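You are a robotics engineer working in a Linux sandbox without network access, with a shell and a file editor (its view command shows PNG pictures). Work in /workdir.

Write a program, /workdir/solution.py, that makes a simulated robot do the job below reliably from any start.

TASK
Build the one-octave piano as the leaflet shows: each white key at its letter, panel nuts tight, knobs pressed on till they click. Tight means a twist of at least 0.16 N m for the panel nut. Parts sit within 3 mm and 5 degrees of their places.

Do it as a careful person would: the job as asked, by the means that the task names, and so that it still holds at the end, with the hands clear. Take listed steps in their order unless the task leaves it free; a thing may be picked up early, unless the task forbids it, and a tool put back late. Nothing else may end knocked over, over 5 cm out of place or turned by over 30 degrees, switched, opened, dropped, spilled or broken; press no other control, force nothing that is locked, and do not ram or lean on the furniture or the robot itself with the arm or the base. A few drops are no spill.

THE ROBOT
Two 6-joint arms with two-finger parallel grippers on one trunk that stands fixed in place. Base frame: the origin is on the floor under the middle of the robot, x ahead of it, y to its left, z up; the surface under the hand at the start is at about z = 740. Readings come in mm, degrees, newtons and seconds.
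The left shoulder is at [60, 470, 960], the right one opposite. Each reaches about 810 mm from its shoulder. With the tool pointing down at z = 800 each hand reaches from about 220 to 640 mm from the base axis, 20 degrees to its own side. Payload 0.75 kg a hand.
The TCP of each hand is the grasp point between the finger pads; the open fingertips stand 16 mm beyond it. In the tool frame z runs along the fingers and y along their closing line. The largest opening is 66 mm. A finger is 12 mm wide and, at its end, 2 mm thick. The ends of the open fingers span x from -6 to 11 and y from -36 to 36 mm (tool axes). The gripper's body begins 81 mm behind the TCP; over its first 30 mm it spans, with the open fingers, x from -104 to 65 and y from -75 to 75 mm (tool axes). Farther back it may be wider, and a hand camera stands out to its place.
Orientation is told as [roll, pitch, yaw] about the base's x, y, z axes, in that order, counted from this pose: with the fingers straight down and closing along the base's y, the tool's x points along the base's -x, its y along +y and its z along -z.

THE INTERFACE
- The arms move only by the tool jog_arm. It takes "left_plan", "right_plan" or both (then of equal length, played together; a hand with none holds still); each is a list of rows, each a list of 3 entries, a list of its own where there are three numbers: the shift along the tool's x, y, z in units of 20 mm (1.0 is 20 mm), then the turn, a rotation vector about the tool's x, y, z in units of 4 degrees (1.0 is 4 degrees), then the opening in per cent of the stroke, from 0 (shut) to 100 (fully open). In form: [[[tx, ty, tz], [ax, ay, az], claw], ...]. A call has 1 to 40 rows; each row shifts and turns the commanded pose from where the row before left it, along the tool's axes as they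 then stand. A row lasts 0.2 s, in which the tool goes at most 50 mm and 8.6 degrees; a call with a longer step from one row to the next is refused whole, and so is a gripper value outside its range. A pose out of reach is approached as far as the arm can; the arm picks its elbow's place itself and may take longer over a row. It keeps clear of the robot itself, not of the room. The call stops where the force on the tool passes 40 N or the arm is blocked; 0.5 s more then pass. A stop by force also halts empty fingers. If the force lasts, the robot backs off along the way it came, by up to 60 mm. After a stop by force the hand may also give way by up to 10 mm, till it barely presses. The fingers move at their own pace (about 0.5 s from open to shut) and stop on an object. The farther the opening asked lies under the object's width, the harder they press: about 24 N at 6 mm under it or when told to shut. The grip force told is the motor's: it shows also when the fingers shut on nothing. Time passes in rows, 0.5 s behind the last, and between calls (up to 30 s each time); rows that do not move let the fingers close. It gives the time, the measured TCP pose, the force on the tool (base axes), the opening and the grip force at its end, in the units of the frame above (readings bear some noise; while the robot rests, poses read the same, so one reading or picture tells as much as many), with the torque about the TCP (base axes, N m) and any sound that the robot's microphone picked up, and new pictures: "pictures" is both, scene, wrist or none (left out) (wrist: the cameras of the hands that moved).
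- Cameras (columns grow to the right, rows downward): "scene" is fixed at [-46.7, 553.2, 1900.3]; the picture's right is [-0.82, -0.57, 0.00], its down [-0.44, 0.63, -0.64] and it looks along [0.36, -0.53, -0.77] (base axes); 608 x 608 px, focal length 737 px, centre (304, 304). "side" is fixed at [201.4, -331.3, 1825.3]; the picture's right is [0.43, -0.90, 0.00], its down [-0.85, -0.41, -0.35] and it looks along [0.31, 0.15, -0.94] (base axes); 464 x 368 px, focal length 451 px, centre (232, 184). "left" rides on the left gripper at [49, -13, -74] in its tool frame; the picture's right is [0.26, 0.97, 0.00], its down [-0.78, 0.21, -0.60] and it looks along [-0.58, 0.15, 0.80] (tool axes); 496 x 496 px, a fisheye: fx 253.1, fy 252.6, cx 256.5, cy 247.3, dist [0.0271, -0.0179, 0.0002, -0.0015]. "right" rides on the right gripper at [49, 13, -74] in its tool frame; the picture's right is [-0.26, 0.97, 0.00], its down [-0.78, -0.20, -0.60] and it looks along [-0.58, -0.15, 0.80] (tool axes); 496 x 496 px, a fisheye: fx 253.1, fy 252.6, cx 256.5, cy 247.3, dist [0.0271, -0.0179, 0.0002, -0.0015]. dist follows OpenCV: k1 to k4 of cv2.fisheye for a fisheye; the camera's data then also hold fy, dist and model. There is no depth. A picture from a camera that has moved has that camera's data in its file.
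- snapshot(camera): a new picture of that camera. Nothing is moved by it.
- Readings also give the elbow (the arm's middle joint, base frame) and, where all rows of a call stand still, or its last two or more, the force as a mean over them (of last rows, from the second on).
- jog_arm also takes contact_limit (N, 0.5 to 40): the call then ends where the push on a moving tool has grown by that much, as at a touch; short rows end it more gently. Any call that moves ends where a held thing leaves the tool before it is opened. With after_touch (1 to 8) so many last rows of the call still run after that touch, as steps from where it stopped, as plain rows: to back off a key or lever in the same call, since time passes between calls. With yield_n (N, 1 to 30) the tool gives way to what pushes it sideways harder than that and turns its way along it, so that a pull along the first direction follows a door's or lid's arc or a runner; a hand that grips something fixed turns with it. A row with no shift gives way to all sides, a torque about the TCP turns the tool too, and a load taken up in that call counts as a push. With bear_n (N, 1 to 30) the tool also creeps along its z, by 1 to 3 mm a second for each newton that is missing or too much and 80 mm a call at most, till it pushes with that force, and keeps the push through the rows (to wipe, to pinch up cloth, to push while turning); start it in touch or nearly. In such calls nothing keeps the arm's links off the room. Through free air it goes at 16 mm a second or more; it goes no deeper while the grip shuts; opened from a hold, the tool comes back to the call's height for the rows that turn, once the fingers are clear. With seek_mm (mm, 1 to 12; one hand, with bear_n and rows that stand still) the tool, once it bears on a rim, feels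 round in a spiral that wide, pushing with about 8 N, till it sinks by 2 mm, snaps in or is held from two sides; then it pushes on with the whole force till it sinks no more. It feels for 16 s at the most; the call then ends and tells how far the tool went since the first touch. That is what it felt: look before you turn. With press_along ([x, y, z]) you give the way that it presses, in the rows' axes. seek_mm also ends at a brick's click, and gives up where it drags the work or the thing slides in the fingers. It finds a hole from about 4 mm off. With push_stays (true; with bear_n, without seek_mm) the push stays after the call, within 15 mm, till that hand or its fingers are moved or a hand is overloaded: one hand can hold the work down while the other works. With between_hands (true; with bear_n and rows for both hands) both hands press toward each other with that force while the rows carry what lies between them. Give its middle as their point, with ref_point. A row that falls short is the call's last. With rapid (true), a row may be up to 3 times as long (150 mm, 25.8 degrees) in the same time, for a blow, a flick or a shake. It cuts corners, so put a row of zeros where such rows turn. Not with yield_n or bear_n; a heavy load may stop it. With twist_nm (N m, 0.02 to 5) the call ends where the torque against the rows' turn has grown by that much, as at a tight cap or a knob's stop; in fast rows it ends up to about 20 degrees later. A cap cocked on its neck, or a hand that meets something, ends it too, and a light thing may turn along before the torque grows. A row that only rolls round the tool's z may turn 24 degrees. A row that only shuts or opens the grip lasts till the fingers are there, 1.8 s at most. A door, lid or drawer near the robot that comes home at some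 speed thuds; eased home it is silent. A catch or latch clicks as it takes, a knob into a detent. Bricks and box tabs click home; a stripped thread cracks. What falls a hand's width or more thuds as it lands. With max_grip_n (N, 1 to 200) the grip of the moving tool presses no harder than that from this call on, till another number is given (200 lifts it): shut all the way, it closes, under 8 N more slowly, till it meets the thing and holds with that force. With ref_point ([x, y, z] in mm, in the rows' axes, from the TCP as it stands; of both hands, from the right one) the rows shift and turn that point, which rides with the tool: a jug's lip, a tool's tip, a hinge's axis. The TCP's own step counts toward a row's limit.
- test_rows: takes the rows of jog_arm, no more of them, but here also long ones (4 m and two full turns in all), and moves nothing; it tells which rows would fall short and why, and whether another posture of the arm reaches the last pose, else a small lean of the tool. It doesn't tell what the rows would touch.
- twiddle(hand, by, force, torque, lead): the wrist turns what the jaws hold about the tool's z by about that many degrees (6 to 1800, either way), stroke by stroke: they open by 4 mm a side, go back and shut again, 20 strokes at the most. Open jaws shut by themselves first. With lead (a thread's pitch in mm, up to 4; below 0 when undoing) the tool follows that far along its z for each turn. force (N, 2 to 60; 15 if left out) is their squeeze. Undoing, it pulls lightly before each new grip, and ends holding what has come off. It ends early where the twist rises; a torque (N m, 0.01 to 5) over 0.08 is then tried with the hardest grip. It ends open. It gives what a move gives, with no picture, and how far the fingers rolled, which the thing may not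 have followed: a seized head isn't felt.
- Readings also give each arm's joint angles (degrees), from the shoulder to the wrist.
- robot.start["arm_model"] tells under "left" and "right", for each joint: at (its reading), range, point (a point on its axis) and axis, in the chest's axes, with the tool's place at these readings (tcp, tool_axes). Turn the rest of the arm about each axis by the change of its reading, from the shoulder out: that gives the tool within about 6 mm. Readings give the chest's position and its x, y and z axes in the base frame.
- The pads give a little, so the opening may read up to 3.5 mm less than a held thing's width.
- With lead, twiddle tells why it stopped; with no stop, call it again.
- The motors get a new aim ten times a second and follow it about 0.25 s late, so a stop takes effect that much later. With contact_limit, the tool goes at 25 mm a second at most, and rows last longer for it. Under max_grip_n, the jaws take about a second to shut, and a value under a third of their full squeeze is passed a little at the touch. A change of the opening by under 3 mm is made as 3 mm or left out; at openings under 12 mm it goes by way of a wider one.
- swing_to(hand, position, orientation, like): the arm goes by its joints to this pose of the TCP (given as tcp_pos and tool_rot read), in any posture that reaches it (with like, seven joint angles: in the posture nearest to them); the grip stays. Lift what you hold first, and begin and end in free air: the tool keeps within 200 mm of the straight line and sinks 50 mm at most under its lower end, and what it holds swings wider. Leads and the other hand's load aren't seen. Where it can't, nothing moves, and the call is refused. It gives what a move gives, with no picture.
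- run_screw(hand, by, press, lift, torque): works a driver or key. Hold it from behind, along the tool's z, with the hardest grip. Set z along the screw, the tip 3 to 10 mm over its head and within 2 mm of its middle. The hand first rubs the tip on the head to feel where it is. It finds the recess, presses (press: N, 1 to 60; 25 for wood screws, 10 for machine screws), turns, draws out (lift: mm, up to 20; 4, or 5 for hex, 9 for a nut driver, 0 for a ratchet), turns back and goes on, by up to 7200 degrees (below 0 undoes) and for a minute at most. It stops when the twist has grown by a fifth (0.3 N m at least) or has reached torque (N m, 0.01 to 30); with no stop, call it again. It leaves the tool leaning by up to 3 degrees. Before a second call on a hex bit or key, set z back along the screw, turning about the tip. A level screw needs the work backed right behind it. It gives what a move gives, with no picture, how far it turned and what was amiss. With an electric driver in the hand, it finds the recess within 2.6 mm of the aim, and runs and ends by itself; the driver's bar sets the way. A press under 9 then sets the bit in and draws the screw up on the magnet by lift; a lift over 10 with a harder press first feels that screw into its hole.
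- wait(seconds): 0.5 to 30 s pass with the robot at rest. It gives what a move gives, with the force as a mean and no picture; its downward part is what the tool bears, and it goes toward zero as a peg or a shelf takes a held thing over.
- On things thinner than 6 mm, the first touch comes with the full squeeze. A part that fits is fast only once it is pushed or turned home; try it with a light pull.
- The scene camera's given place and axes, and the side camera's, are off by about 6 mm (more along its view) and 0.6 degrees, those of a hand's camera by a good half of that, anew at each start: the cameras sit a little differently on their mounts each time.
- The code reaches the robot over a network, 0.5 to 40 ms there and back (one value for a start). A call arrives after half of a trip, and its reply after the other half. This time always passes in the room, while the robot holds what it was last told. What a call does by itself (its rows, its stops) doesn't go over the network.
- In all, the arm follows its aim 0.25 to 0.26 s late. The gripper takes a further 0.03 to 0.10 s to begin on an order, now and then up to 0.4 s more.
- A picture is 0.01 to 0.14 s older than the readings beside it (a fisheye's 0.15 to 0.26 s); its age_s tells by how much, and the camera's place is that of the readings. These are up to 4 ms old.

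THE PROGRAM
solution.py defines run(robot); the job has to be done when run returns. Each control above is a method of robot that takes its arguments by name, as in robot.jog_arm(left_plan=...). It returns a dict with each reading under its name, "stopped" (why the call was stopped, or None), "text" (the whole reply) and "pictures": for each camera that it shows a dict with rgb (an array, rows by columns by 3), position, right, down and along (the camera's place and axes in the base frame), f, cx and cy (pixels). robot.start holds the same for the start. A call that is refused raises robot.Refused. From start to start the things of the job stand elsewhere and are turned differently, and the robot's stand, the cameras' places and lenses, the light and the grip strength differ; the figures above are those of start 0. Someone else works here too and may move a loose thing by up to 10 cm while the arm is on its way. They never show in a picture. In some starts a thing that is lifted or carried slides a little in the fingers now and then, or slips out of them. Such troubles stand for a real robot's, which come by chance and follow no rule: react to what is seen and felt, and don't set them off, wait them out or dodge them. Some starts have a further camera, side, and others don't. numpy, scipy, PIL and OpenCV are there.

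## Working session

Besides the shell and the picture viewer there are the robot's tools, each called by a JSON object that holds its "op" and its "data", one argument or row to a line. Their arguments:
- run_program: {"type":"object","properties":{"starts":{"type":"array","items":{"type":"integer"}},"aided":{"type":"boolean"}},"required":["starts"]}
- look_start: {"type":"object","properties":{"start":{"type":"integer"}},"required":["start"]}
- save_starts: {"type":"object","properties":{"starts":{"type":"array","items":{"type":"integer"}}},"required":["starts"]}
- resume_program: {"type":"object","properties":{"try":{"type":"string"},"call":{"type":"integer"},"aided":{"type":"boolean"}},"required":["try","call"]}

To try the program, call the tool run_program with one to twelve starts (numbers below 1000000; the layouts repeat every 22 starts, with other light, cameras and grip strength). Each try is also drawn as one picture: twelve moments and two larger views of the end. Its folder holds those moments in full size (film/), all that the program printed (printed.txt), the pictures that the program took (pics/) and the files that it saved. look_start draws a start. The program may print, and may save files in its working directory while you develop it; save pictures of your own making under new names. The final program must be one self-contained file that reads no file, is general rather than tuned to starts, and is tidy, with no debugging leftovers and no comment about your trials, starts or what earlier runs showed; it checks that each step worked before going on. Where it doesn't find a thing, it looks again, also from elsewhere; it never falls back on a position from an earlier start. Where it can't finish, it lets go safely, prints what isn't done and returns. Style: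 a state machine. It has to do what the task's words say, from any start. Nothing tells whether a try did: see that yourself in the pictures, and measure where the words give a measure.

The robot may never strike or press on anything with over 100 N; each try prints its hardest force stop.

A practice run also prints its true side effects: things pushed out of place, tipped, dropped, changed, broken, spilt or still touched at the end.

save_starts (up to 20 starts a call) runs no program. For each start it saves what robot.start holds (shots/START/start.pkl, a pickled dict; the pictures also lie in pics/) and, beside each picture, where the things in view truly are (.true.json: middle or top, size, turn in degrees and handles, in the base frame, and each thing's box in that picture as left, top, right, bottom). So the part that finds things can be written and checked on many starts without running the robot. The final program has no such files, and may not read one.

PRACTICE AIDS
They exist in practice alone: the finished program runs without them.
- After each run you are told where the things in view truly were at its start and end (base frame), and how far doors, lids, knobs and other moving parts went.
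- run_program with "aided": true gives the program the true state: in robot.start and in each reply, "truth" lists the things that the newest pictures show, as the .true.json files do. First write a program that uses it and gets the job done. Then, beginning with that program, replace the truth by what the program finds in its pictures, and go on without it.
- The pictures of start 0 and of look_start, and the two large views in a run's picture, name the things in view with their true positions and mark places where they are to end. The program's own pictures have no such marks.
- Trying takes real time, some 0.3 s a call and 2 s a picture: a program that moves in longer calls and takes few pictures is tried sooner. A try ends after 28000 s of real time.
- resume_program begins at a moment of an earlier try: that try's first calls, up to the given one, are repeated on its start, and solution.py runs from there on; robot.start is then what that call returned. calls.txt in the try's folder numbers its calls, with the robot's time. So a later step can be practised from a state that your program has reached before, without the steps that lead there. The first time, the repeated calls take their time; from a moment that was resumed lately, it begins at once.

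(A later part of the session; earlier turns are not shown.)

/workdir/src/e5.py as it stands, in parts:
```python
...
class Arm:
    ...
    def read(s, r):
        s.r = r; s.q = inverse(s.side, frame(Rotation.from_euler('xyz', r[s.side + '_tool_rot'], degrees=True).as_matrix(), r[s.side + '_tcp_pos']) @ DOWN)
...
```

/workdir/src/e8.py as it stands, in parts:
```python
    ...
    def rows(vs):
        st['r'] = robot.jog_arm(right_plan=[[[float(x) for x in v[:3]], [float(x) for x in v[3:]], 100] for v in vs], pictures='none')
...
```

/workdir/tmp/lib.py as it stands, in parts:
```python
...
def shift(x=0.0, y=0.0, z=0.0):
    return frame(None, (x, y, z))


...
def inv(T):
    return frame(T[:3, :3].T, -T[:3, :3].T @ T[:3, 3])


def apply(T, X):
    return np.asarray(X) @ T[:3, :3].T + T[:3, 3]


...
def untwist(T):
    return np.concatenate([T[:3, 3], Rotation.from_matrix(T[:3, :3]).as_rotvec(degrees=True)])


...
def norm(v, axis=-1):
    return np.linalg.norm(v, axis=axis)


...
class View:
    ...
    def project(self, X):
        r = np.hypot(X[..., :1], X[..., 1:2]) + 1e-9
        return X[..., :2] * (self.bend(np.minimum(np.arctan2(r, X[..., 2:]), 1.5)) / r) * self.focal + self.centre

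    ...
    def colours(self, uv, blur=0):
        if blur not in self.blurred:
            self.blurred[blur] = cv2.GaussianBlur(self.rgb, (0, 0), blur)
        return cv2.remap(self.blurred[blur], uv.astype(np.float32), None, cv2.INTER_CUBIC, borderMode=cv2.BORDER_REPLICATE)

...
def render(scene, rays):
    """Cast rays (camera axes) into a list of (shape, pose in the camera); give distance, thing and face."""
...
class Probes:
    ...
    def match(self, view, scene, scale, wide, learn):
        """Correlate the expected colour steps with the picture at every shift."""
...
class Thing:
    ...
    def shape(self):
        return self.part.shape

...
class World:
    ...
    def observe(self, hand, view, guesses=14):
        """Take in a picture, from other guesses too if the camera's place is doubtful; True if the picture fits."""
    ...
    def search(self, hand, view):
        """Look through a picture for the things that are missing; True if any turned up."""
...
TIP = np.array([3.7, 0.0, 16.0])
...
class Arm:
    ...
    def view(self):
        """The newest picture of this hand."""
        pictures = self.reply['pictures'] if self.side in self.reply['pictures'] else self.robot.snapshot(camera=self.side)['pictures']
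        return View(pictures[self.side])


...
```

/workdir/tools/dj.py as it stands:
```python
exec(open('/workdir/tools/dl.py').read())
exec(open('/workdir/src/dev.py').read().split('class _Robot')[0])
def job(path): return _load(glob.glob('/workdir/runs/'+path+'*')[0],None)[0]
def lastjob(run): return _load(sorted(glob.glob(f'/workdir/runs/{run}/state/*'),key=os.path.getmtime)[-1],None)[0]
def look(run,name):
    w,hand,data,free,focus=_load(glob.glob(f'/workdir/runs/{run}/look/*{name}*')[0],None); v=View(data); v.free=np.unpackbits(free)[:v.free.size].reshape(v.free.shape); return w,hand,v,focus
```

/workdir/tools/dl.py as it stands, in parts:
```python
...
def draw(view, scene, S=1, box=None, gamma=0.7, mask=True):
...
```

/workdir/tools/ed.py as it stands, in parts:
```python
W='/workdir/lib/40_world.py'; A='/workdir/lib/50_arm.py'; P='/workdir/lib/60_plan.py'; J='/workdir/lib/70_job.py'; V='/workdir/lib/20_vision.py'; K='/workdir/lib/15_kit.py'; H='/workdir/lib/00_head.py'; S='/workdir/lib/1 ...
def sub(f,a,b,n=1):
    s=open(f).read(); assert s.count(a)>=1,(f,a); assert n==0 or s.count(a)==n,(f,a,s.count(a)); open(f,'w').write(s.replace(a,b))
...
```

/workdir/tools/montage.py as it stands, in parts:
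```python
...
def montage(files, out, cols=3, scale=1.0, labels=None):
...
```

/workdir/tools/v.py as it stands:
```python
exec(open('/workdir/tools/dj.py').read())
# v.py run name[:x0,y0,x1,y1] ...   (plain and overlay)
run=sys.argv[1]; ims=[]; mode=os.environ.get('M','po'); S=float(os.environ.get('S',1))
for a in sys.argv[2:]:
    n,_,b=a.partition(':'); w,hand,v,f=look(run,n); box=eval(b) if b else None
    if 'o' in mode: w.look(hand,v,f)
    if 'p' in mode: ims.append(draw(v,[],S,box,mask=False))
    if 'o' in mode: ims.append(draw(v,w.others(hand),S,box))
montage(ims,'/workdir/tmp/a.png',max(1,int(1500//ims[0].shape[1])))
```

```bash
cd /workdir; cat lib/20_vision.py
```

```text
# ---------------------------------------------------------------- pictures

LENS_RADIUS = 282
FINGER_WIRE = np.array([(17.9, 20.1, -28.6), (8.67, 1.75, 16), (8.67, 0, 16), (-1.26, 0, 16), (-17.8, 4.5, -30.6)])
FINGER_HULLS = [[(8.7, 0, 16), (8.7, 1.8, 16), (-1.3, 0, 16), (-1.3, 1.8, 16),
                 (20.5, 25.6, -41), (20.5, 4, -41), (-26, 5, -54), (-26, 25, -54)],
                [(x, y, z) for x, z in arc(16.5, -48, 11, 11, 0, 360, 12) for y in (5.5, 27)],
                list(itertools.product((-24, 20.5), (5.5, 25.6), (-54, -74)))]


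class View:
    """One picture of a hand camera, with its fisheye lens and a mask of the pixels that show the room."""

    def __init__(self, data):
        self.rgb = np.asarray(data['rgb'], np.float32)
        self.focal, self.centre = np.array([data['f'], data['fy']]), np.array([data['cx'], data['cy']])
        self.dist, self.size = data['dist'], np.array(self.rgb.shape[1::-1])
        u, _, vt = np.linalg.svd(np.array([data['right'], data['down'], data['along']]).T)
        self.told = frame(u @ vt, data['position'])
        self.angles = np.linspace(0, 1.5, 600)
        self.free = np.zeros(self.rgb.shape[:2], np.uint8)
        cv2.circle(self.free, tuple(int(c) for c in self.centre), LENS_RADIUS, 1, -1)
        self.free[:2] = self.free[-2:] = self.free[:, :2] = self.free[:, -2:] = 0
        self.blurred = {0: self.rgb}

    def bend(self, t):
        k, s = self.dist, t * t
        return t * (1 + s * (k[0] + s * (k[1] + s * (k[2] + s * k[3]))))

    def project(self, X):
        r = np.hypot(X[..., :1], X[..., 1:2]) + 1e-9
        return X[..., :2] * (self.bend(np.minimum(np.arctan2(r, X[..., 2:]), 1.5)) / r) * self.focal + self.centre

    def rays(self, uv):
        m = (uv - self.centre) / self.focal
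        r = np.hypot(m[..., :1], m[..., 1:]) + 1e-9
        t = np.interp(r, self.bend(self.angles), self.angles)
        return np.concatenate([m / r * np.sin(t), np.cos(t)], -1)

    def sees(self, uv):
        x, y = (np.clip(uv[..., i] + 0.5, 0, self.size[i] - 1).astype(int) for i in (0, 1))
        return self.free[y, x] > 0

    def colours(self, uv, blur=0):
        if blur not in self.blurred:
            self.blurred[blur] = cv2.GaussianBlur(self.rgb, (0, 0), blur)
        return cv2.remap(self.blurred[blur], uv.astype(np.float32), None, cv2.INTER_CUBIC, borderMode=cv2.BORDER_REPLICATE)

    def hide_hand(self, mount, gap):
        rows, columns = np.indices(self.size[::-1] // 4) * 4 + 1.5
        body = self.rays(np.dstack([columns, rows])) @ mount[2, :3] < 0.17
        mask = cv2.resize(body.astype(np.uint8), tuple(self.size), interpolation=cv2.INTER_NEAREST)
        for hull in FINGER_HULLS:
            P, u = np.array(hull) + (0, gap / 2, 0), np.linspace(0, 0.5, 4)[:, None, None, None]
            P = (P * u + P[:, None] * (1 - u)).reshape(-1, 3)
            for side in (-1, 1):
                uv = self.project(apply(inv(mount), P * (1, side, 1)))
                cv2.fillConvexPoly(mask, cv2.convexHull(np.round(uv).astype(np.int32)), 1)
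        self.free[cv2.dilate(mask, np.ones((7, 7), np.uint8)) > 0] = 0


def calibrate_mount(views, told, gap):
    """The camera's true pose on the tool, from the outline of the open fingers."""
    points, ahead, sides = [], [], []
    for side in (-1, 1):
        wire = (FINGER_WIRE + (0, gap / 2, 0)) * (1, side, 1)
        for a, u in ((0, np.linspace(0.06, 0.94, 14)), (2, np.linspace(0.15, 0.85, 5)), (3, np.linspace(0.06, 0.94, 14))):
            points += [wire[a] + k * (wire[a + 1] - wire[a]) for k in u]
            ahead += [wire[a] + (k + 0.01) * (wire[a + 1] - wire[a]) for k in u]
            sides += [[side]] * len(u)

    def image(v, P=np.array(points)):
        return views[0].project(apply(inv(told @ twist(v)), P))

    def brightness(uv, blur):
        return np.mean([view.colours(uv, blur).mean(2) for view in views], 0)

    along = image(np.zeros(6), np.array(ahead)) - image(np.zeros(6))
    normal = along[:, ::-1] * (-1, 1) * sides / norm(along)[:, None]
    guesses = [np.array([x, y, z, 0, 0, 0]) for x in range(-12, 13) for y in range(-12, 13) for z in (-5, 0, 5)]
    uv = np.array([image(v) for v in guesses])
    step = np.sqrt(np.abs(brightness(uv + 3 * normal, 1.5)) + 1) - np.sqrt(np.abs(brightness(uv - 3 * normal, 1.5)) + 1)
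    v = guesses[np.clip(step, -1, 2.5).sum(1).argmax()]
    for reach in (8, 5, 3, 2):
        offsets, uv = np.arange(-reach, reach + 0.1, 0.25), image(v)
        slope = 4 * np.gradient(brightness(uv[:, None] + offsets[:, None] * normal[:, None], 0.7), axis=1)
        best = offsets[slope.argmax(1)]
        weight, edge = np.clip(slope.max(1) / 8, 0, 1) * (np.abs(best) < reach - 0.2), uv + best[:, None] * normal
        v = least_squares(lambda v: np.r_[((image(v) - edge) * normal).sum(1) * weight / 0.3, v / (6, 6, 7, 0.5, 0.5, 0.5)],
                          v, loss='soft_l1', x_scale='jac').x
    return told @ twist(v)


def render(scene, rays):
    """Cast rays (camera axes) into a list of (shape, pose in the camera); give distance, thing and face."""
    far, thing, face = np.full(len(rays), np.inf), np.full(len(rays), -1), np.zeros(len(rays), int)
    for i, (shape, T) in enumerate(scene):
        middle = apply(T, shape.middle)
        room = middle @ middle - shape.radius ** 2
        k = np.flatnonzero(rays @ middle > (math.sqrt(room) if room > 0 else -np.inf))
        if len(k):
            t, f = shape.cast(inv(T)[:3, 3], rays[k] @ T[:3, :3])
            nearer = t < far[k]
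            k = k[nearer]
            far[k], thing[k], face[k] = t[nearer], i, f[nearer]
    return far, thing, face


def palette(scene):
    """Expected colour of every face of the scene (the table's comes first) and each thing's first row."""
    parts = [np.array([PAINT['table']], float)] + [shape.faces for shape, _ in scene]
    return np.vstack(parts), np.r_[np.cumsum([len(p) for p in parts])[:-1], 0]


class Probes:
    """Short lines across the edges that a scene should show, each matched along itself with the picture."""
    HALF = 8

    def __init__(self, view, scene, which, scale, reach, learn=False):
        self.place(view, scene, which, scale)
        wide = int(round(2 * reach / scale))
        self.shifts = np.arange(-wide, wide + 1) * scale / 2
        self.score, self.strength = np.zeros((len(self.uv), len(self.shifts))), np.zeros(len(self.uv))
        if len(self.uv):
            self.match(view, scene, scale, wide, learn)

    def place(self, view, scene, which, scale):
        """Choose the edge points that are in sight, and find how their pictures move with their things."""
        rows = []
        for i in which:
            shape, T = scene[i]
            P, tangent, trust = shape.outline(inv(T)[:3, 3])
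            X = apply(T, P)
            uv = view.project(X)
            along = view.project(X + 0.1 * tangent @ T[:3, :3].T) - uv
            length = norm(along)
            k = np.flatnonzero(view.sees(uv) & (X[:, 2] > 5) & (length > 0.03 * view.focal[0] / norm(X)))
            normal = along[k, ::-1] * (-1, 1) / length[k, None]
            heading = np.arctan2(normal[:, 1], normal[:, 0]) % np.pi // (np.pi / 4)
            slope = 10 * ((view.project(X[k, None] + 0.1 * T[:3, :3].T) - uv[k, None]) * normal[:, None]).sum(2)
            rows.append(np.c_[uv[k], normal, norm(X[k]), np.full(len(k), i), heading, trust[k],
                              slope, np.radians(np.cross(P[k], slope))])
        A = np.vstack(rows)
        sides = A[:, None, :2] + np.array([[-0.3], [0.3]]) * A[:, None, 2:4]
        far, thing, _ = (v.reshape(-1, 2) for v in render(scene, view.rays(sides).reshape(-1, 3)))
        A = A[(np.abs(far.min(1) - A[:, 4]) < 0.6 + 0.012 * A[:, 4]) & (thing == A[:, 5:6]).any(1)]
        cell = np.c_[A[:, :2] // max(4, 2 * scale), A[:, 5:7]] @ (1e6, 1e3, 10, 1)
        A = A[np.unique(cell, return_index=True)[1]]
        A = A[view.sees(A[:, None, :2] + scale * np.array([[-3], [0], [3]]) * A[:, None, 2:4]).all(1)]
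        self.uv, self.normal, self.thing, self.trust, self.slope = A[:, :2], A[:, 2:4], A[:, 5].astype(int), A[:, 7], A[:, 8:]

    def match(self, view, scene, scale, wide, learn):
        """Correlate the expected colour steps with the picture at every shift."""
        half, n = self.HALF, len(self.uv)
        line = self.uv[:, None] + (np.arange(-half - wide, half + wide)[:, None] + 0.5) * scale / 2 * self.normal[:, None]
        _, thing, face = render(scene, view.rays(line[:, wide:-wide]).reshape(-1, 3))
        colours, first = palette(scene)
        ids = (first[thing] + face).reshape(n, -1)
        aside = self.normal[:, None, ::-1] * (-1, 1) * scale
        seen = sum(view.colours(line + k * aside, 0 if scale <= 1 else 0.6 * scale) for k in (-1, 0, 1)) / 3
        if learn:
            here, pure = seen[:, wide:-wide], np.zeros(ids.shape, bool)
            pure[:, 3:-3] = (ids[:, 3:-3] == ids[:, :-6]) & (ids[:, 3:-3] == ids[:, 6:])
            total = np.stack([np.bincount(ids[pure], here[pure][:, c], len(colours)) for c in range(3)], 1)
            colours = total + 4 * colours * here.mean((0, 1)) / colours[ids].mean((0, 1))
            colours /= np.bincount(ids[pure], minlength=len(colours))[:, None] + 4
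        model = gaussian_filter1d(colours[ids], 1.7, axis=1, mode='nearest')
        window = np.exp(-0.5 * (np.arange(1 - half, half) / 3.6) ** 2)
        expected = np.diff(model, axis=1) / (model.mean((1, 2)) + 8)[:, None, None]
        level = uniform_filter1d(seen.mean(2), 2 * half, axis=1)[:, half:half + 2 * wide + 1] + 8
        slopes = np.diff(gaussian_filter1d(seen, 0.8, axis=1), axis=1)
        power = (expected ** 2).sum(2) @ window
        match = np.einsum('nsck,nkc->ns', sliding_window_view(slopes, len(window), axis=1), expected * window[:, None]) / level
        found = sliding_window_view((slopes ** 2).sum(2), len(window), axis=1) @ window / level ** 2
        self.score = 1.12 * match / np.sqrt((power[:, None] + 1e-3) * (found + 0.25 * power[:, None] + 1e-3))
        self.score *= view.sees(line[:, half:half + 2 * wide + 1])
        self.strength = self.trust * power / (power + 0.012)

    def nearest(self, at, spread):
        """The best match of each probe near the given shifts: its shift and its weight."""
        n, s = np.arange(len(at)), self.score
        peak = np.zeros(s.shape, bool)
        peak[:, 1:-1] = (s[:, 1:-1] >= s[:, :-2]) & (s[:, 1:-1] > s[:, 2:])
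        quality = np.clip((s - 0.35) / 0.45, 0, 1.2) * peak
        k = np.clip((quality * np.exp(-0.5 * ((self.shifts - at[:, None]) / spread) ** 2)).argmax(1), 1, len(self.shifts) - 2)
        a, b, c = s[n, k - 1], s[n, k], s[n, k + 1]
        found = self.shifts[k] + np.clip(0.5 * (c - a) / np.maximum(2 * b - a - c, 1e-6), -0.5, 0.5) * (self.shifts[1] - self.shifts[0])
        return found, np.minimum(quality[n, k], 1) * self.strength / (1 + ((found - at) / (0.6 * spread)) ** 2) ** 2

    def agreement(self, at, i):
        """Which share of a thing's edges the picture bears out at these shifts, and how many there are."""
        mine = self.thing == i
        count = self.strength[mine].sum()
        return self.nearest(at, 3.0)[1][mine].sum() / (count + 1), count

    def best_of(self, twists, count):
        """The twists of a single thing that bring its edges onto the best matches."""
        k = np.round((twists @ self.slope.T - self.shifts[0]) / (self.shifts[1] - self.shifts[0])).astype(int)
        gain = np.pad(np.clip(self.score, 0, 1) ** 2 * self.strength[:, None], ((0, 0), (1, 1)))
        return twists[np.argsort(-gain[np.arange(len(gain)), np.clip(k + 1, 0, gain.shape[1] - 1)].sum(1))[:count]]


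STAGES = ((4, 24), (2, 10), (1, 4.5))


def spreads(scale, reach):
    return np.geomspace(0.7 * reach, 0.9 * scale, 5)


def fit(view, shape, T, sigma, others=(), scatter=False):
    """Fit one shape from the pose T in the camera, known to sigma; give pose, agreement and edge count."""
    start, stiffness = T, np.diag(1 / np.square(sigma))
    doubt = 2 * (max(sigma[:3]) + math.radians(max(sigma[3:])) * shape.radius) * view.focal[0] / norm(T[:3, 3])
    for (scale, reach), finer in zip(STAGES + STAGES[-1:], (14, 5, 0, 0)):
        if doubt < finer:
            continue
        probes = Probes(view, [(shape, T), *others], [0], scale, reach)
        J, v, prior = probes.slope, np.zeros(6), untwist(inv(start) @ T)
        if len(J) < 4:
            return T, 0.0, 0.0
        if scatter:
            v, scatter = probes.best_of(np.random.default_rng(0).normal(size=(3000, 6)) * sigma, 1)[0], False
            reach = 3 * scale
        for spread in spreads(scale, reach):
            found, w = probes.nearest(J @ v, spread)
            weighted = J.T * w / scale ** 2
            v = np.linalg.solve(weighted @ J + stiffness, weighted @ found - stiffness @ prior)
        T = T @ twist(v)
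    return (T, *probes.agreement(J @ v, 0))


def tone_of(rgb):
    """Colours on a scale where shadows count little and hue much."""
    level = np.log(np.maximum(rgb, 0) + 12)
    return 2.2 * level - 1.6 * level.mean(-1, keepdims=True)


def likeness(view, shape, T, box, others=()):
    """How well the colours inside a box (x0, x1, y0, y1, z) of a shape correlate with the picture."""
    X = np.stack(np.broadcast_arrays(np.linspace(box[0], box[1], 36), np.linspace(box[2], box[3], 36)[:, None], box[4]), -1)
    X, scene = apply(T, X), [(shape, T), *others]
    uv = view.project(X)
    _, thing, face = render(scene, (X / norm(X)[..., None]).reshape(-1, 3))
    colours, first = palette(scene)
    pixel = np.maximum(norm(uv[18, 1] - uv[18, 0]), 0.1), np.maximum(norm(uv[1, 18] - uv[0, 18]), 0.1)
    model = cv2.GaussianBlur(colours[first[thing] + face].reshape(36, 36, 3), (0, 0), 0.9 / pixel[0], sigmaY=0.9 / pixel[1])
    ok = view.sees(uv)
    if ok.mean() < 0.7:
        return 0.0
    a, b = (c[ok] - c[ok].mean(0) for c in (tone_of(model), tone_of(view.colours(uv, 0.6))))
    return (a * b).sum() / math.sqrt((a * a).sum() * (b * b).sum() + 1e-6)


class TopView:
    """A picture laid flat on the table, as colour contrast, with the known things wiped out."""
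    PITCH, RANGE = 2.0, 280.0

    def __init__(self, view, camera, scene, height):
        self.origin = np.r_[camera[:2, 3] + 90 * camera[:2, 2], TABLE_Z + height]
        ticks = np.arange(-self.RANGE, self.RANGE + 1, self.PITCH)
        W = np.stack(np.broadcast_arrays(ticks, ticks[:, None], 0), -1) + self.origin
        X = apply(inv(camera), W)
        uv, distance = view.project(X), norm(X)
        taken = render(scene, (X / distance[..., None]).reshape(-1, 3))[1].reshape(distance.shape) >= 0
        clear = view.sees(uv) & (camera[2, 3] - self.origin[2] > 0.5 * distance)
        self.clear = clear & (cv2.dilate(taken.astype(np.uint8), np.ones((3, 3), np.uint8)) == 0)
        tone = tone_of(view.colours(uv, 0.6))
        weight = self.clear[..., None].astype(np.float32)
        tone = (tone - np.median(tone[self.clear], 0) if self.clear.any() else tone) * weight
        around = cv2.blur(tone, (21, 21)) / (cv2.blur(weight, (21, 21))[..., None] + 0.05)
        self.image = (tone + (1 - weight) * around).astype(np.float32)

    def template(self, shape):
        x, y = (np.arange(-n, n + 1) * self.PITCH for n in np.round((shape.hi[:2] + 7) / self.PITCH))
        X = np.stack(np.broadcast_arrays(x, y[:, None], -2000.0), -1).reshape(-1, 3)
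        far, face = shape.cast(np.array([0, 0, 2000.0]), X / norm(X)[:, None])
        colours = np.where(np.isfinite(far)[:, None], shape.faces[face], PAINT['table']).reshape(len(y), len(x), 3)
        tone = cv2.GaussianBlur(tone_of(colours), (0, 0), 0.8)
        return (tone - tone.mean((0, 1))).astype(np.float32)

    def candidates(self, shape, count, least=0.4):
        """The places (x, y, yaw) that look most like the shape from above."""
        template, n = self.template(shape), len(self.image)
        size, power = template.shape[1::-1], float((template ** 2).sum())
        best, best_yaw = np.zeros((n, n), np.float32), np.zeros((n, n))
        for yaw in [0] if shape.round else range(0, 180, 10):
            M = cv2.getRotationMatrix2D(((n - 1) / 2, (n - 1) / 2), yaw, 1)
            image = cv2.warpAffine(self.image, M, (n, n))
            energy = cv2.transform(cv2.blur(image ** 2, size) - cv2.blur(image, size) ** 2, np.ones((1, 3))) * size[0] * size[1]
            for half, pattern in ((0, template), (180, template[::-1, ::-1].copy())):
                match = np.zeros((n, n), np.float32)
                match[size[1] // 2:-(size[1] // 2), size[0] // 2:-(size[0] // 2)] = cv2.matchTemplate(image, pattern, cv2.TM_CCORR)
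                score = cv2.warpAffine(match / np.sqrt(power * (np.maximum(energy, 0) + 0.2 * power)), M, (n, n), flags=cv2.WARP_INVERSE_MAP)
                best_yaw[score > best] = yaw + half
                best = np.maximum(best, score)
        best *= cv2.dilate(self.clear.astype(np.uint8), np.ones((9, 9), np.uint8))
        places = []
        while len(places) < count and best.max() > least:
            row, column = np.unravel_index(best.argmax(), best.shape)
            places.append((*(self.origin[:2] + np.array([column, row]) * self.PITCH - self.RANGE), best_yaw[row, column]))
            box = cv2.boxPoints(((float(column), float(row)), size, best_yaw[row, column]))
            cv2.fillConvexPoly(best, np.round(box).astype(np.int32), 0)
        return places
```

```bash
cd /workdir; cat lib/10_shapes.py | head -60; M=po S=2 python tools/v.py 026_start3 0663_:80,60,440,400 0684_:80,60,440,400
```

```text
# ---------------------------------------------------------------- shapes

PAINT = dict(table=(120, 124, 124), ivory=(205, 202, 188), ink=(45, 45, 48), black=(34, 34, 36), lead=(85, 90, 102),
             wood=(150, 102, 58), navy=(52, 62, 88), felt=(110, 38, 38), pot=(30, 85, 55), steel=(150, 155, 165),
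             shaft=(95, 95, 105), white=(195, 195, 190), pcb=(45, 120, 68), rubber=(140, 140, 140), hole=(22, 24, 28),
             socket=(60, 58, 48), brass=(150, 118, 35), red=(170, 45, 42), yellow=(190, 155, 35), green=(40, 135, 72))
FACE_SHADE = (0.58, 0.58, 0.58, 0.58, 0.3, 1.0)
SHADOW_TRUST = 0.25


class Shape:
    """A solid of boxes and upright posts, with painted strokes on its top faces."""

    def __init__(self, boxes=(), posts=(), strokes=(), pitch=2.5):
        self.recipe = boxes, posts, strokes
        self.boxes = np.array([b[:6] for b in boxes], np.float32).reshape(-1, 3, 2)
        self.posts = np.array([p[:5] for p in posts], np.float32).reshape(-1, 5)
        self.strokes = [(np.array(s[0], np.float32), s[1], s[2]) for s in strokes]
        self.faces = np.array([np.multiply(PAINT[s[-1]], k) for s in (*boxes, *posts, *strokes) for k in FACE_SHADE])
        corners = [self.boxes[:, :, 0], self.boxes[:, :, 1]]
        for sign, z in ((-1, 3), (1, 4)):
            corners.append(np.c_[self.posts[:, :2] + sign * self.posts[:, 2:3], self.posts[:, z]])
        self.lo, self.hi = np.vstack(corners).min(0), np.vstack(corners).max(0)
        self.middle, self.radius = (self.lo + self.hi) / 2, float(norm(self.hi - self.lo)) / 2
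        self.round, self.edges = not boxes, self.sample_edges(pitch)

    def sample_edges(self, pitch):
        """Rows of point, tangent, the normals of the two faces, post radius (outlines only) and trust."""
        out, axes = [], np.eye(3)

        def add(P, t, n1, n2, radius=0, trust=1):
            out.append(np.hstack([P] + [np.broadcast_to(v, (len(P), len(np.atleast_1d(v).T))) for v in (t, n1, n2, radius, trust)]))

        def spread(length):
            n = max(1, int(round(length / pitch)))
            return ((np.arange(n) + 0.5) / n)[:, None]

        for box in self.boxes:
            flat = box[2, 1] - box[2, 0] < 0.2
            for a, b, c in ((0, 1, 2), (1, 0, 2), (2, 0, 1)):
                for sb, sc in ((0, 0), (0, 1), (1, 0), (1, 1)):
                    if not (flat and (a == 2 or sc == 0)):
                        start = axes[a] * box[a, 0] + axes[b] * box[b, sb] + axes[c] * box[c, sc]
                        span = box[a, 1] - box[a, 0]
                        add(start + spread(span) * span * axes[a], axes[a], axes[b] * (2 * sb - 1), axes[c] * (2 * sc - 1),
                            trust=SHADOW_TRUST if c == 2 and sc == 0 else 1)
        for x, y, r, z0, z1 in self.posts:
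            a = 2 * np.pi * spread(max(8 * pitch, 4 * np.pi * r))
            out_dir, round_dir = np.c_[np.cos(a), np.sin(a), 0 * a], np.c_[-np.sin(a), np.cos(a), 0 * a]
            add([x, y, z1] + r * out_dir, round_dir, out_dir, axes[2])
            if z1 - z0 > 0.2:
                add([x, y, z0] + r * out_dir, round_dir, out_dir, out_dir, trust=SHADOW_TRUST)
                for side in (-r, r):
                    add([x, y, z0] + spread(2 * (z1 - z0)) * (z1 - z0) * axes[2], axes[2], 0 * axes[2], 0 * axes[2], side)
        for lines, _, z in self.strokes:
            for x0, y0, x1, y1 in lines:
                d = np.array([x1 - x0, y1 - y0, 0])
                add([x0, y0, z] + spread(1.5 * np.linalg.norm(d)) * d, d / np.linalg.norm(d), axes[2], axes[2])
        return np.vstack(out)
```

View /workdir/tmp/a.png

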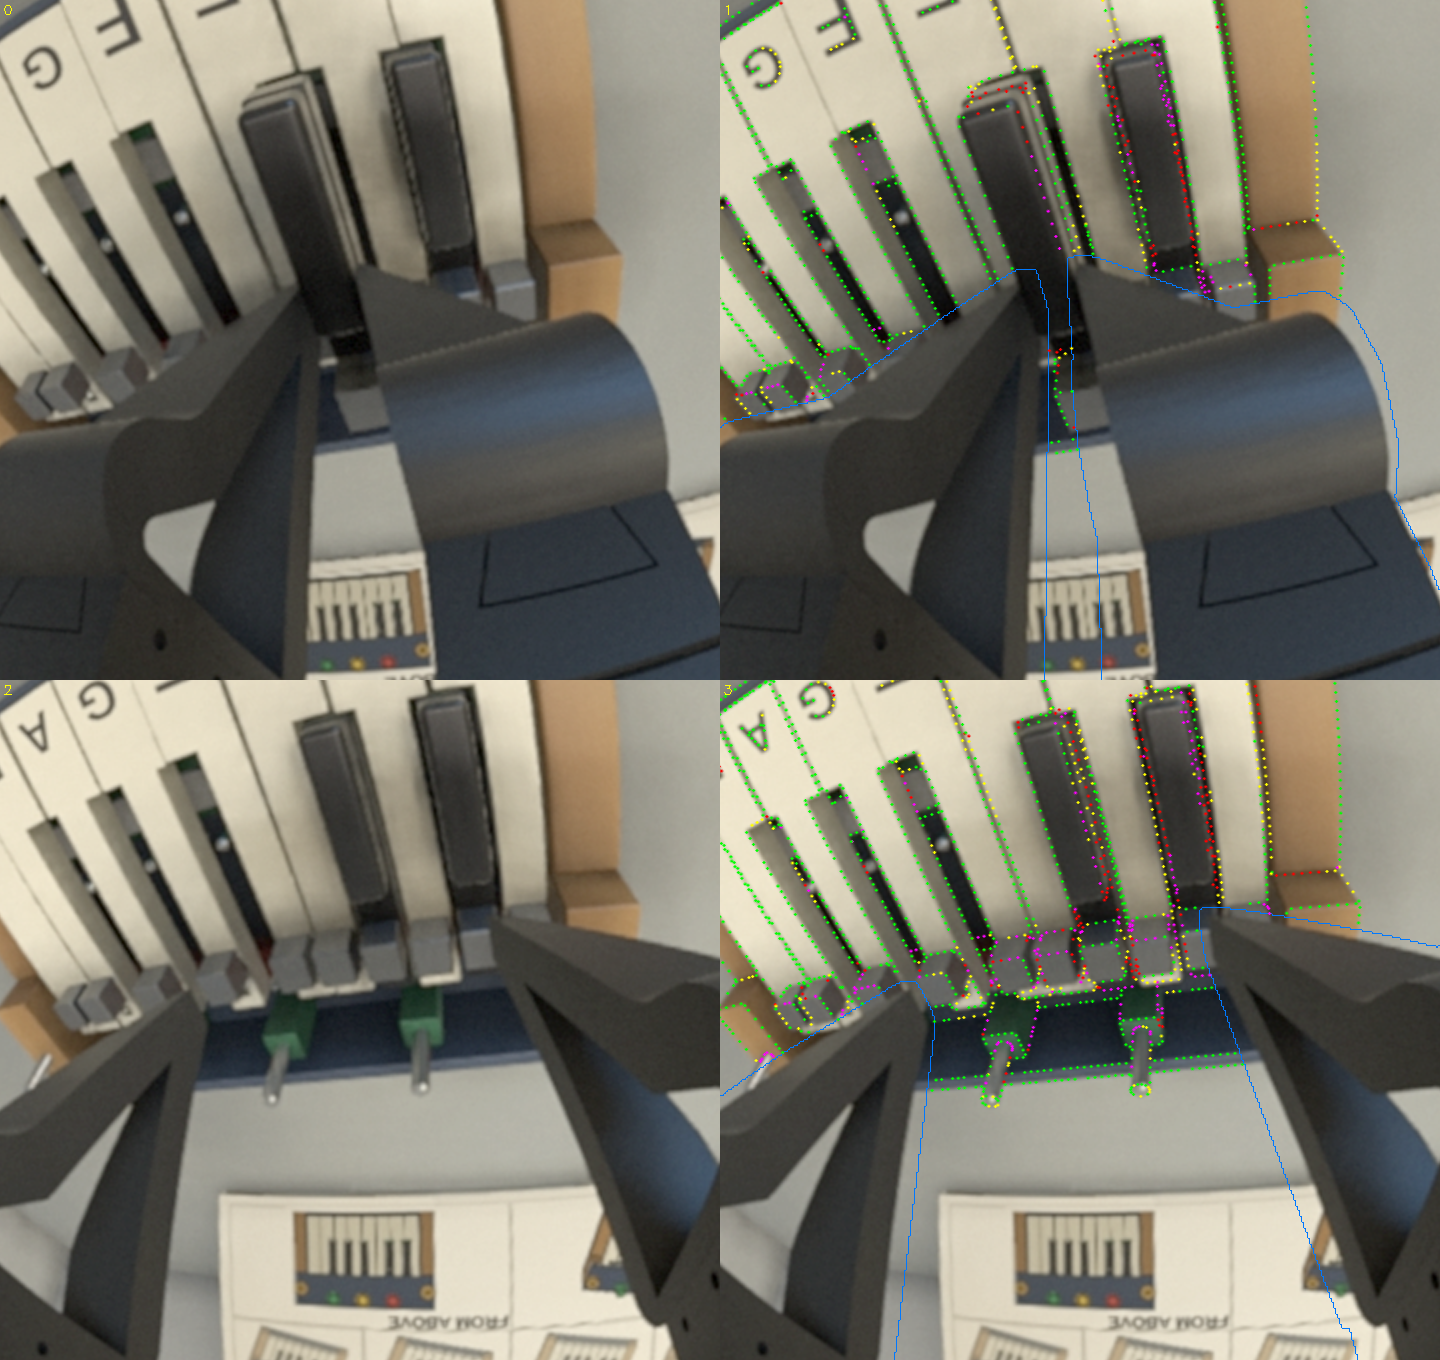

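```bash
cd /workdir; cat > tools/ih.py <<'E'
import re,sys,glob,numpy as np
np.set_printoptions(suppress=True,precision=1,linewidth=200)
for d in sorted(glob.glob(f'/workdir/runs/{sys.argv[1]}_start*'),key=lambda d:int(d.split('start')[-1])):
    st=None;rows={}
    for l in open(d+'/log.txt'):
        m=re.match(r'\[(\d+) (\d+)s\] (.*)',l)
        if not m: continue
        t=m[3].strip()
        if t.startswith('PICK'): head=re.search(r'head (-?\d+)',t)[1]
        if t.startswith('FIT'): st=t[4:]; k=0
        elif re.match(r'[A-Z_]{3,} ',t) and not t.startswith('CALL'): st=None
        if t.startswith('in hand') and st:
            k+=1
            if k==2:
                v=[float(x) for x in re.search(r'\[(.*?)\]',t)[1].split()]
                rows.setdefault(('black' if 'black' in st else 'white' if 'key' in st else 'other')+head,[]).append(v)
    for k,v in rows.items():
        if not k.startswith('other') and len(v)>1: print(d[-7:],k,len(v),'median',np.median(v,0),'mad',1.48*np.median(np.abs(v-np.median(v,0)),0))
E
python tools/ih.py 026; sed -n 60,131p lib/10_shapes.py
```

```text
_start0 white-90 6 median [-0.   0.  -0.7 -0.2 -0.   0.1] mad [0.2 0.1 0.6 0.4 0.5 0.1]
_start0 white180 2 median [ 0.4  0.1 -0.1 -0.1 -0.8  0.2] mad [0.7 0.1 0.3 0.1 0.4 0.1]
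_start0 black-90 18 median [ 0.2 -0.  -0.8 -0.3 -0.3  0.1] mad [0.7 0.4 0.9 1.1 0.9 0.2]
_start2 white-90 6 median [-0.2  0.  -1.2 -0.3 -0.3  0.1] mad [1.  0.1 0.8 0.1 0.2 0.1]
_start2 white180 3 median [ 0.6  0.1 -0.5 -0.1  0.5 -0.1] mad [0.2 0.1 0.1 0.1 0.1 0.3]
_start2 black-90 12 median [ 0.6 -0.2 -0.6 -0.4 -0.5  0.1] mad [1.1 0.2 0.8 0.3 0.8 0.4]
_start3 white-90 6 median [-0.  -0.1 -0.8 -0.1  0.1  0.2] mad [1.1 0.1 0.4 0.4 1.  0.2]
_start3 white180 7 median [-0.2  0.2 -0.1 -0.5 -0.1  1.5] mad [0.5 0.1 0.4 0.3 0.1 0.4]
_start3 black-90 13 median [ 0.8  0.9 -2.9 -4.1  0.9  0.8] mad [1.1 0.7 2.6 4.9 3.9 1.6]
_start4 white-90 6 median [-0.3 -0.  -0.7  0.   0.1  0.2] mad [0.5 0.1 0.4 0.2 0.2 0.2]
_start4 white0 2 median [ 0.3 -0.1 -0.3 -0.2  0.3  0.1] mad [0.1 0.  0.1 0.4 0.1 0.3]
_start4 black-90 7 median [-0.4 -0.2 -1.2 -0.7  0.4  0.2] mad [1.2 0.3 1.5 0.5 0.2 0.2]
_start6 white-90 6 median [ 0.3 -0.  -0.5  0.   0.   0.2] mad [0.3 0.1 0.5 0.1 0.4 0.2]
_start6 white180 2 median [ 1.2  0.4 -0.8 -0.1 -0.5  0.1] mad [2.2 0.4 0.4 0.4 0.2 0.2]
_start6 black-90 9 median [ 0.4 -0.1 -2.  -1.1  1.1  0.8] mad [0.9 0.4 1.  4.4 2.5 0.9]
_start7 white-90 6 median [ 0.2  0.  -0.8 -0.1  0.1  0.2] mad [0.6 0.  0.3 0.2 0.6 0.1]
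_start7 white0 2 median [ 0.6 -0.2  0.2  0.2 -0.1  0.2] mad [0.5 0.2 0.5 0.  0.1 0.1]
_start7 black-90 8 median [-0.2 -0.3  0.1 -0.  -0.5 -0.1] mad [0.8 0.1 0.7 1.  0.6 0.2]
_start9 white-90 6 median [ 0.3  0.  -0.6 -0.2 -0.3  0.1] mad [0.4 0.  0.6 0.2 0.2 0.2]
_start9 black-90 6 median [-0.1 -0.3 -0.5 -0.4  0.6  0.3] mad [0.8 0.2 0.6 0.9 0.6 0.1]
start10 white-90 6 median [-1.   0.1 -1.2 -0.1 -0.1  0.1] mad [0.7 0.  0.5 0.2 0.2 0.3]
start10 white180 11 median [ 0.5  0.3 -0.3  0.4  0.3  0.1] mad [0.5 0.1 2.1 1.  0.6 0.3]
start10 black-90 8 median [ 0.2 -0.3 -0.6  0.2  0.4  0.1] mad [1.3 0.1 0.5 0.3 0.3 0.3]
start17 white-90 5 median [ 0.4 -0.1 -0.3 -0.5 -0.  -0.2] mad [0.5 0.1 0.1 0.1 0.4 0.1]
start17 white180 3 median [-0.4 -0.1 -0.9  0.   0.3  0.1] mad [0.1 0.1 0.5 0.  0.1 0.2]
start17 black-90 8 median [-0.4 -0.1 -0.9 -1.2  0.5  0.1] mad [1.  0.1 0.7 0.2 0.5 0.2]

    def outline(self, eye):
        """Edge points, tangents and trust of the edges that may show from this eye point."""
        E = self.edges
        P, view = E[:, :3].copy(), eye - E[:, :3]
        rim = E[:, 12] != 0
        level = np.maximum(np.hypot(view[rim, 0], view[rim, 1]), 1e-6)[:, None]
        lean = np.clip(np.abs(E[rim, 12:13]) / level, 0, 1)
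        toward = view[rim, :2] / level
        P[rim, :2] += E[rim, 12:13] * np.sqrt(1 - lean ** 2) * toward[:, ::-1] * (-1, 1) + np.abs(E[rim, 12:13]) * lean * toward
        keep = np.flatnonzero(rim | ((view * E[:, 6:9]).sum(1) > 0) | ((view * E[:, 9:12]).sum(1) > 0))
        return P[keep], E[keep, 3:6], E[keep, 13]

    def cast(self, eye, rays):
        """Distance to the first hit of each ray and the face that it hits (6 numbers a solid, top last)."""
        n, eye = len(rays), eye.astype(np.float32)
        far, face = np.full(n, np.inf, np.float32), np.zeros(n, int)
        D = np.where(np.abs(rays) < 1e-7, 1e-7, rays).astype(np.float32).T.copy()
        step = 1 / D

        def slab(lo, hi, step):
            a, b = (lo - eye)[:, None] * step, (hi - eye)[:, None] * step
            near = np.minimum(a, b)
            enter = near.max(0)
            return near, enter, (enter < np.maximum(a, b).min(0)) & (enter > 0)

        a, b = (self.lo - eye)[:, None] * step, (self.hi - eye)[:, None] * step
        sel = np.flatnonzero(np.maximum(np.minimum(a, b).max(0), 0) < np.maximum(a, b).min(0))
        if not len(sel):
            return far, face
        D, step = D[:, sel], step[:, sel]
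        t, f = far[sel], face[sel]
        for i, box in enumerate(self.boxes):
            near, enter, hit = slab(box[:, 0], box[:, 1], step)
            k = np.flatnonzero(hit & (enter < t))
            axis = near[:, k].argmax(0)
            t[k], f[k] = enter[k], 6 * i + 2 * axis + (D[axis, k] < 0)
        level = D[0] ** 2 + D[1] ** 2
        for i, (x, y, r, z0, z1) in enumerate(self.posts, len(self.boxes)):
            ex, ey = x - eye[0], y - eye[1]
            room = r * r * level - (ex * D[1] - ey * D[0]) ** 2
            k = np.flatnonzero(room > 0)
            mid, half = (ex * D[0, k] + ey * D[1, k]) / level[k], np.sqrt(room[k]) / level[k]
            a, b = (z0 - eye[2]) * step[2, k], (z1 - eye[2]) * step[2, k]
            cap = np.minimum(a, b)
            enter = np.maximum(mid - half, cap)
            hit = (enter < np.minimum(mid + half, np.maximum(a, b))) & (enter > 0) & (enter < t[k])
            t[k[hit]], f[k[hit]] = enter[hit], 6 * i + 5 * (cap >= mid - half)[hit]
        if self.strokes:
            X = eye[:, None] + D * np.minimum(t, 1e4)
            for i, (lines, width, z) in enumerate(self.strokes, len(self.boxes) + len(self.posts)):
                lo, hi = lines.reshape(-1, 2).min(0) - width, lines.reshape(-1, 2).max(0) + width
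                k = np.flatnonzero((np.abs(X[2] - z) < 0.05) & (X[0] > lo[0]) & (X[0] < hi[0]) & (X[1] > lo[1]) & (X[1] < hi[1]))
                f[k[stroke_distance(X[:2, k].T, lines) < width / 2]] = 6 * i + 5
        far[sel], face[sel] = t, f
        return far, face

    def distance(self, X):
        """How far each point lies from the solid; below 0 inside."""
        X = X[:, None]
        box = np.maximum(self.boxes[:, :, 0] - X, X - self.boxes[:, :, 1])
        x, y, r, z0, z1 = self.posts.T
        post = np.stack([np.hypot(X[..., 0] - x, X[..., 1] - y) - r, np.maximum(z0 - X[..., 2], X[..., 2] - z1)], -1)
        return np.hstack([norm(np.maximum(d, 0)) + np.minimum(d.max(2), 0) for d in (box, post)]).min(1)


def stroke_distance(X, lines):
    d, rel = lines[:, 2:] - lines[:, :2], X[:, None] - lines[:, :2]
    u = np.clip((rel * d).sum(2) / (d * d).sum(1), 0, 1)
    return np.linalg.norm(rel - u[..., None] * d, axis=2).min(1, initial=1e9)
```

```bash
cd /workdir; ls runs/026_start3/pics | head -5; ls runs/026_start3/pics | wc -l; f=$(ls runs/026_start3/pics/*true.json 2>/dev/null | tail -1); echo $f; [ -n "$f" ] && head -c 1200 $f; echo; head -c 900 start0/pics/000_right.true.json; ls shots/0/pics; head -c 900 shots/0/pics/*right.true.json; du -sh runs; df -h /workdir | tail -1
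```

```text
000_left.json
000_left.png
000_right.json
000_right.png
000_scene.json
724


000_left.json
000_left.png
000_left.true.json
000_right.json
000_right.png
000_right.true.json
000_scene.json
000_scene.png
000_scene.true.json
000_side.json
000_side.png
000_side.true.json
{"time_s": 0.0, "things": [{"name": "piano case", "centre": [590.0, -127.0, 773.0], "size": [236.0, 164.0, 66.0], "yaw": -92.0, "tilt": 0, "foot_top_z": [740.0, 806.0], "box": [280, 220, 381, 320]}, {"name": "contact board", "centre": [455.0, -93.0, 745.0], "size": [188.0, 39.0, 10.0], "yaw": -88.0, "tilt": 0, "foot_top_z": [740.0, 750.0], "box": [305, 150, 423, 214]}, {"name": "white piano key", "centre": [570.0, -360.0, 752.0], "size": [23.0, 128.0, 25.0], "yaw": -91.0, "tilt": 0, "foot_top_z": [740.0, 765.0], "box": [205, 247, 240, 306]}, {"name": "white piano key", "centre": [406.0, 41.0, 752.0], "size": [23.0, 128.0, 25.0], "yaw": -84.0, "tilt": 0, "foot_top_z": [740.0, 765.0], "box": [422, 98, 457, 185]}, {"name": "white piano key", "centre": [626.0, 177.0, 752.0], "size": [23.0, 128.0, 25.0], "yaw": -120.0, "tilt": 0, "foot_top_z": [740.0, 765.0]}, {"name": "white piano key", "cen6.9G	runs
/dev/vda        252G  8.8G   73G  11% /head: cannot open 'start0/pics/000_right.true.json' for reading: No such file or directory
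```

```bash
cd /workdir; cp -r lib old/lib_ctx_d; cat tools/ed.py; cat tools/dl.py | head -30; python - <<'E'
exec(open('/workdir/tools/ed.py').read())
S='/workdir/lib/10_shapes.py'
sub(S,"SHADOW_TRUST = 0.25\n","SHADOW_TRUST, MIRRORED = 0.25, np.array([150, 148, 138])\n")
sub(S,"""        corners = [self.boxes""","""        self.glossy = np.flatnonzero([b[-1] == 'black' for b in boxes])
        corners = [self.boxes""")
sub(S,"""    def outline(self, eye):""","""    def colours(self, eye):
        \"\"\"The colour of every face from this eye point; glossy ones mirror the room at a grazing view.\"\"\"
        faces, boxes = self.faces.reshape(-1, 6, 3).copy(), self.boxes[self.glossy]
        facing = np.abs(eye[:, None] - boxes).reshape(-1, 6) / norm(eye - boxes.mean(2))[:, None]
        faces[self.glossy] += MIRRORED * (1 - facing.clip(0, 1)[..., None]) ** 5
        return faces.reshape(-1, 3)

    def outline(self, eye):""")
sub(V,"[shape.faces for shape, _ in scene]","[shape.colours(inv(T)[:3, 3]) for shape, T in scene]")
E
cat > tools/bk.py <<'E'
exec(open('/workdir/tools/dj.py').read())
import sys
# first in-hand look of each black key fit, and hover looks
sets={'hand':[], 'table':[], 'seated':[]}
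for d in sorted(glob.glob('/workdir/runs/026_start*')):
    st=None
    for l in open(d+'/log.txt'):
        m=re.match(r'\[(\d+) (\d+)s\] (.*)',l)
        if not m: continue
        t=m[3].strip()
        if re.match(r'[A-Z_]{3,} ',t) and not t.startswith('CALL'): st=t; 
        if t.startswith('look') and st and 'black' in st:
            k={'FIT':'hand','PICK':'table','CHECK':'seated'}.get(st.split()[0])
            if k: sets[k].append((d.split('/')[-1],t.split()[1]))
            st=None
pickle.dump(sets,open('/workdir/tmp/bk.pkl','wb'))
for mir in eval(sys.argv[1]):
    MIRRORED=np.array([1,.985,.92])*mir
    for k in sys.argv[2].split(','):
        out=[]
        for run,name in sets[k][::3]:
            w,hand,v,f=look(run,name)
            if k=='table' and f.parent is not None: continue
            p=f.local; w.observe(hand,v)
            if k=='hand':
                tip=shift(*TIP); e=untwist(inv(tip)@f.local@inv(p)@tip)
            elif k=='seated': e=untwist(inv(f.part.seat)@f.local)
            else: e=untwist(inv(p)@f.local)
            out.append([f.agreement,f.edges,*e])
        out=np.array(out); print(mir,k,len(out),'median',np.median(out,0),'sd',out.std(0))
E
time python tools/bk.py "(0,100,150,200)" hand,table,seated
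```

```text
W='/workdir/lib/40_world.py'; A='/workdir/lib/50_arm.py'; P='/workdir/lib/60_plan.py'; J='/workdir/lib/70_job.py'; V='/workdir/lib/20_vision.py'; K='/workdir/lib/15_kit.py'; H='/workdir/lib/00_head.py'; S='/workdir/lib/10_shapes.py'; D='/workdir/src/dev.py'
def sub(f,a,b,n=1):
    s=open(f).read(); assert s.count(a)>=1,(f,a); assert n==0 or s.count(a)==n,(f,a,s.count(a)); open(f,'w').write(s.replace(a,b))
def between(f,a,b,new):
    s=open(f).read(); assert s.count(a)==1,(a,s.count(a)); i=s.index(a); j=s.index(b,i+1) if b else len(s); open(f,'w').write(s[:i]+new+s[j:])
import glob, pickle, sys, time, json, os
os.environ.setdefault('OPENBLAS_NUM_THREADS','1')
_src=''.join(open(f).read() for f in sorted(glob.glob('/workdir/lib/*.py')))
open('/workdir/tmp/lib.py','w').write(_src)
exec(compile(_src,'/workdir/tmp/lib.py','exec'))
np.set_printoptions(suppress=True,linewidth=220,precision=2)
sys.path.insert(0,'/workdir/tools')
from montage import montage
def truth(start):
    T={}
    for f in sorted(glob.glob(f'/workdir/shots/{start%22}/pics/*.true.json'),key=lambda f:'scene' not in f):
        for t in json.load(open(f))['things']: T.setdefault((t['name'],tuple(t['centre'])),t)
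    return list(T.values())
def draw(view, scene, S=1, box=None, gamma=0.7, mask=True):
    im=(255*(np.clip(view.rgb[:,:,::-1],0,255)/255)**gamma).astype(np.uint8)
    im=cv2.resize(im,None,fx=S,fy=S,interpolation=cv2.INTER_CUBIC)
    if mask:
        m=cv2.resize(view.free,None,fx=S,fy=S,interpolation=cv2.INTER_NEAREST); cs,_=cv2.findContours(m,cv2.RETR_LIST,cv2.CHAIN_APPROX_NONE); cv2.drawContours(im,cs,-1,(255,120,0),1)
    if scene:
      pr=Probes(view,scene,range(len(scene)),1,4)
      if len(pr.uv):
        sh,w=pr.nearest(np.zeros(len(pr.uv)),3.0); q=w/(pr.strength+1e-9)*(1+(sh/1.8)**2)**2
        for uv,s,w,st in zip(pr.uv,sh,q,pr.strength):
            if st<0.05: continue
            c=(0,255,0) if (w>0.3 and abs(s)<0.6) else (0,255,255) if (w>.3 and abs(s)<1.3) else (0,0,255) if w>0.3 else (255,0,255)
            p=((uv+.5)*S-.5)
            cv2.circle(im,(int(round(p[0]*8)),int(round(p[1]*8))),4 if S<2 else 7,c,-1,cv2.LINE_AA,3)
    if box is not None: im=im[int(box[1]*S):int(box[3]*S),int(box[0]*S):int(box[2]*S)]
    return im
0 hand 30 median [ 0.57 63.77 -0.02 -0.11 -0.57 -0.33  0.16  0.24] sd [0.08 5.5  0.53 0.15 0.55 0.5  0.58 0.26]
0 table 38 median [ 0.52 99.01  0.01  0.   -0.   -0.    0.    0.03] sd [0.16 6.99 0.63 1.03 0.   0.   0.   0.54]
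0 seated 21 median [  0.57 100.55  -0.91  -0.39   1.11   0.31   0.68   0.09] sd [0.08 4.15 0.75 0.27 0.62 0.59 1.58 0.72]
100 hand 30 median [ 0.58 64.08 -0.17 -0.05 -0.87 -0.87  0.45  0.44] sd [0.07 5.66 0.51 0.11 0.62 0.59 0.52 0.23]
100 table 38 median [  0.57 101.2    0.     0.    -0.    -0.     0.     0.06] sd [0.15 5.65 0.59 1.   0.   0.   0.   0.52]
100 seated 21 median [  0.54 102.    -0.99  -0.29   1.13   0.3   -0.13  -0.01] sd [0.06 2.84 0.8  0.29 0.66 0.53 0.89 1.12]
150 hand 30 median [ 0.59 65.05 -0.24 -0.05 -0.86 -0.66  0.47  0.44] sd [0.07 5.85 0.6  0.11 0.66 0.58 0.62 0.2 ]
150 table 38 median [  0.53 100.7    0.     0.    -0.    -0.     0.     0.07] sd [0.15 4.82 0.58 0.97 0.   0.   0.   0.54]
150 seated 21 median [  0.49 102.28  -0.88  -0.3    1.16   0.37   0.14   0.02] sd [0.07 2.81 0.77 0.3  0.57 0.54 0.81 1.29]
200 hand 30 median [ 0.61 65.79 -0.26 -0.06 -0.79 -0.67  0.43  0.45] sd [0.07 5.89 0.65 0.11 0.71 0.57 0.7  0.21]
200 table 38 median [  0.49 100.74   0.    -0.    -0.    -0.     0.     0.05] sd [0.15 4.62 0.54 1.05 0.   0.   0.   0.53]
200 seated 21 median [  0.44 103.    -0.84  -0.26   1.11   0.4    0.11   0.06] sd [0.08 3.76 0.8  0.3  0.63 0.55 0.75 1.24]
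real	1m34.560s
user	1m33.658s
sys	0m0.257s
```

```bash
cd /workdir; cat > tmp/z.py <<'E'
exec(open('/workdir/tools/dj.py').read())
sets=pickle.load(open('/workdir/tmp/bk.pkl','rb'))
ims=[]
def crop(run,name,S=4,edges=True):
    w,hand,v,f=look(run,name); w.observe(hand,v)
    T=inv(hand.camera)@f.pose
    c=v.project(apply(T,(0,-18,20)))
    box=(int(c[0]-45),int(c[1]-62),int(c[0]+45),int(c[1]+62))
    a=draw(v,[],S,box,mask=False,gamma=0.6)
    b=a.copy()
    P,_,_=f.shape.outline(inv(T)[:3,3]); X=apply(T,P); far,_,_=render([(f.shape,T)],X/norm(X)[:,None]); X=X[far>norm(X)-1]
    for uv in v.project(X): cv2.circle(b,(int((uv[0]+.5-box[0])*S),int((uv[1]+.5-box[1])*S)),1,(0,0,255),-1)
    return [a,b]
for k,i in (('hand',0),('hand',50),('table',0),('table',70),('seated',3),('seated',40)): ims+=crop(*sets[k][i])
montage(ims,'/workdir/tmp/a.png',4)
E
python tmp/z.py
```

```text
(no output)
```

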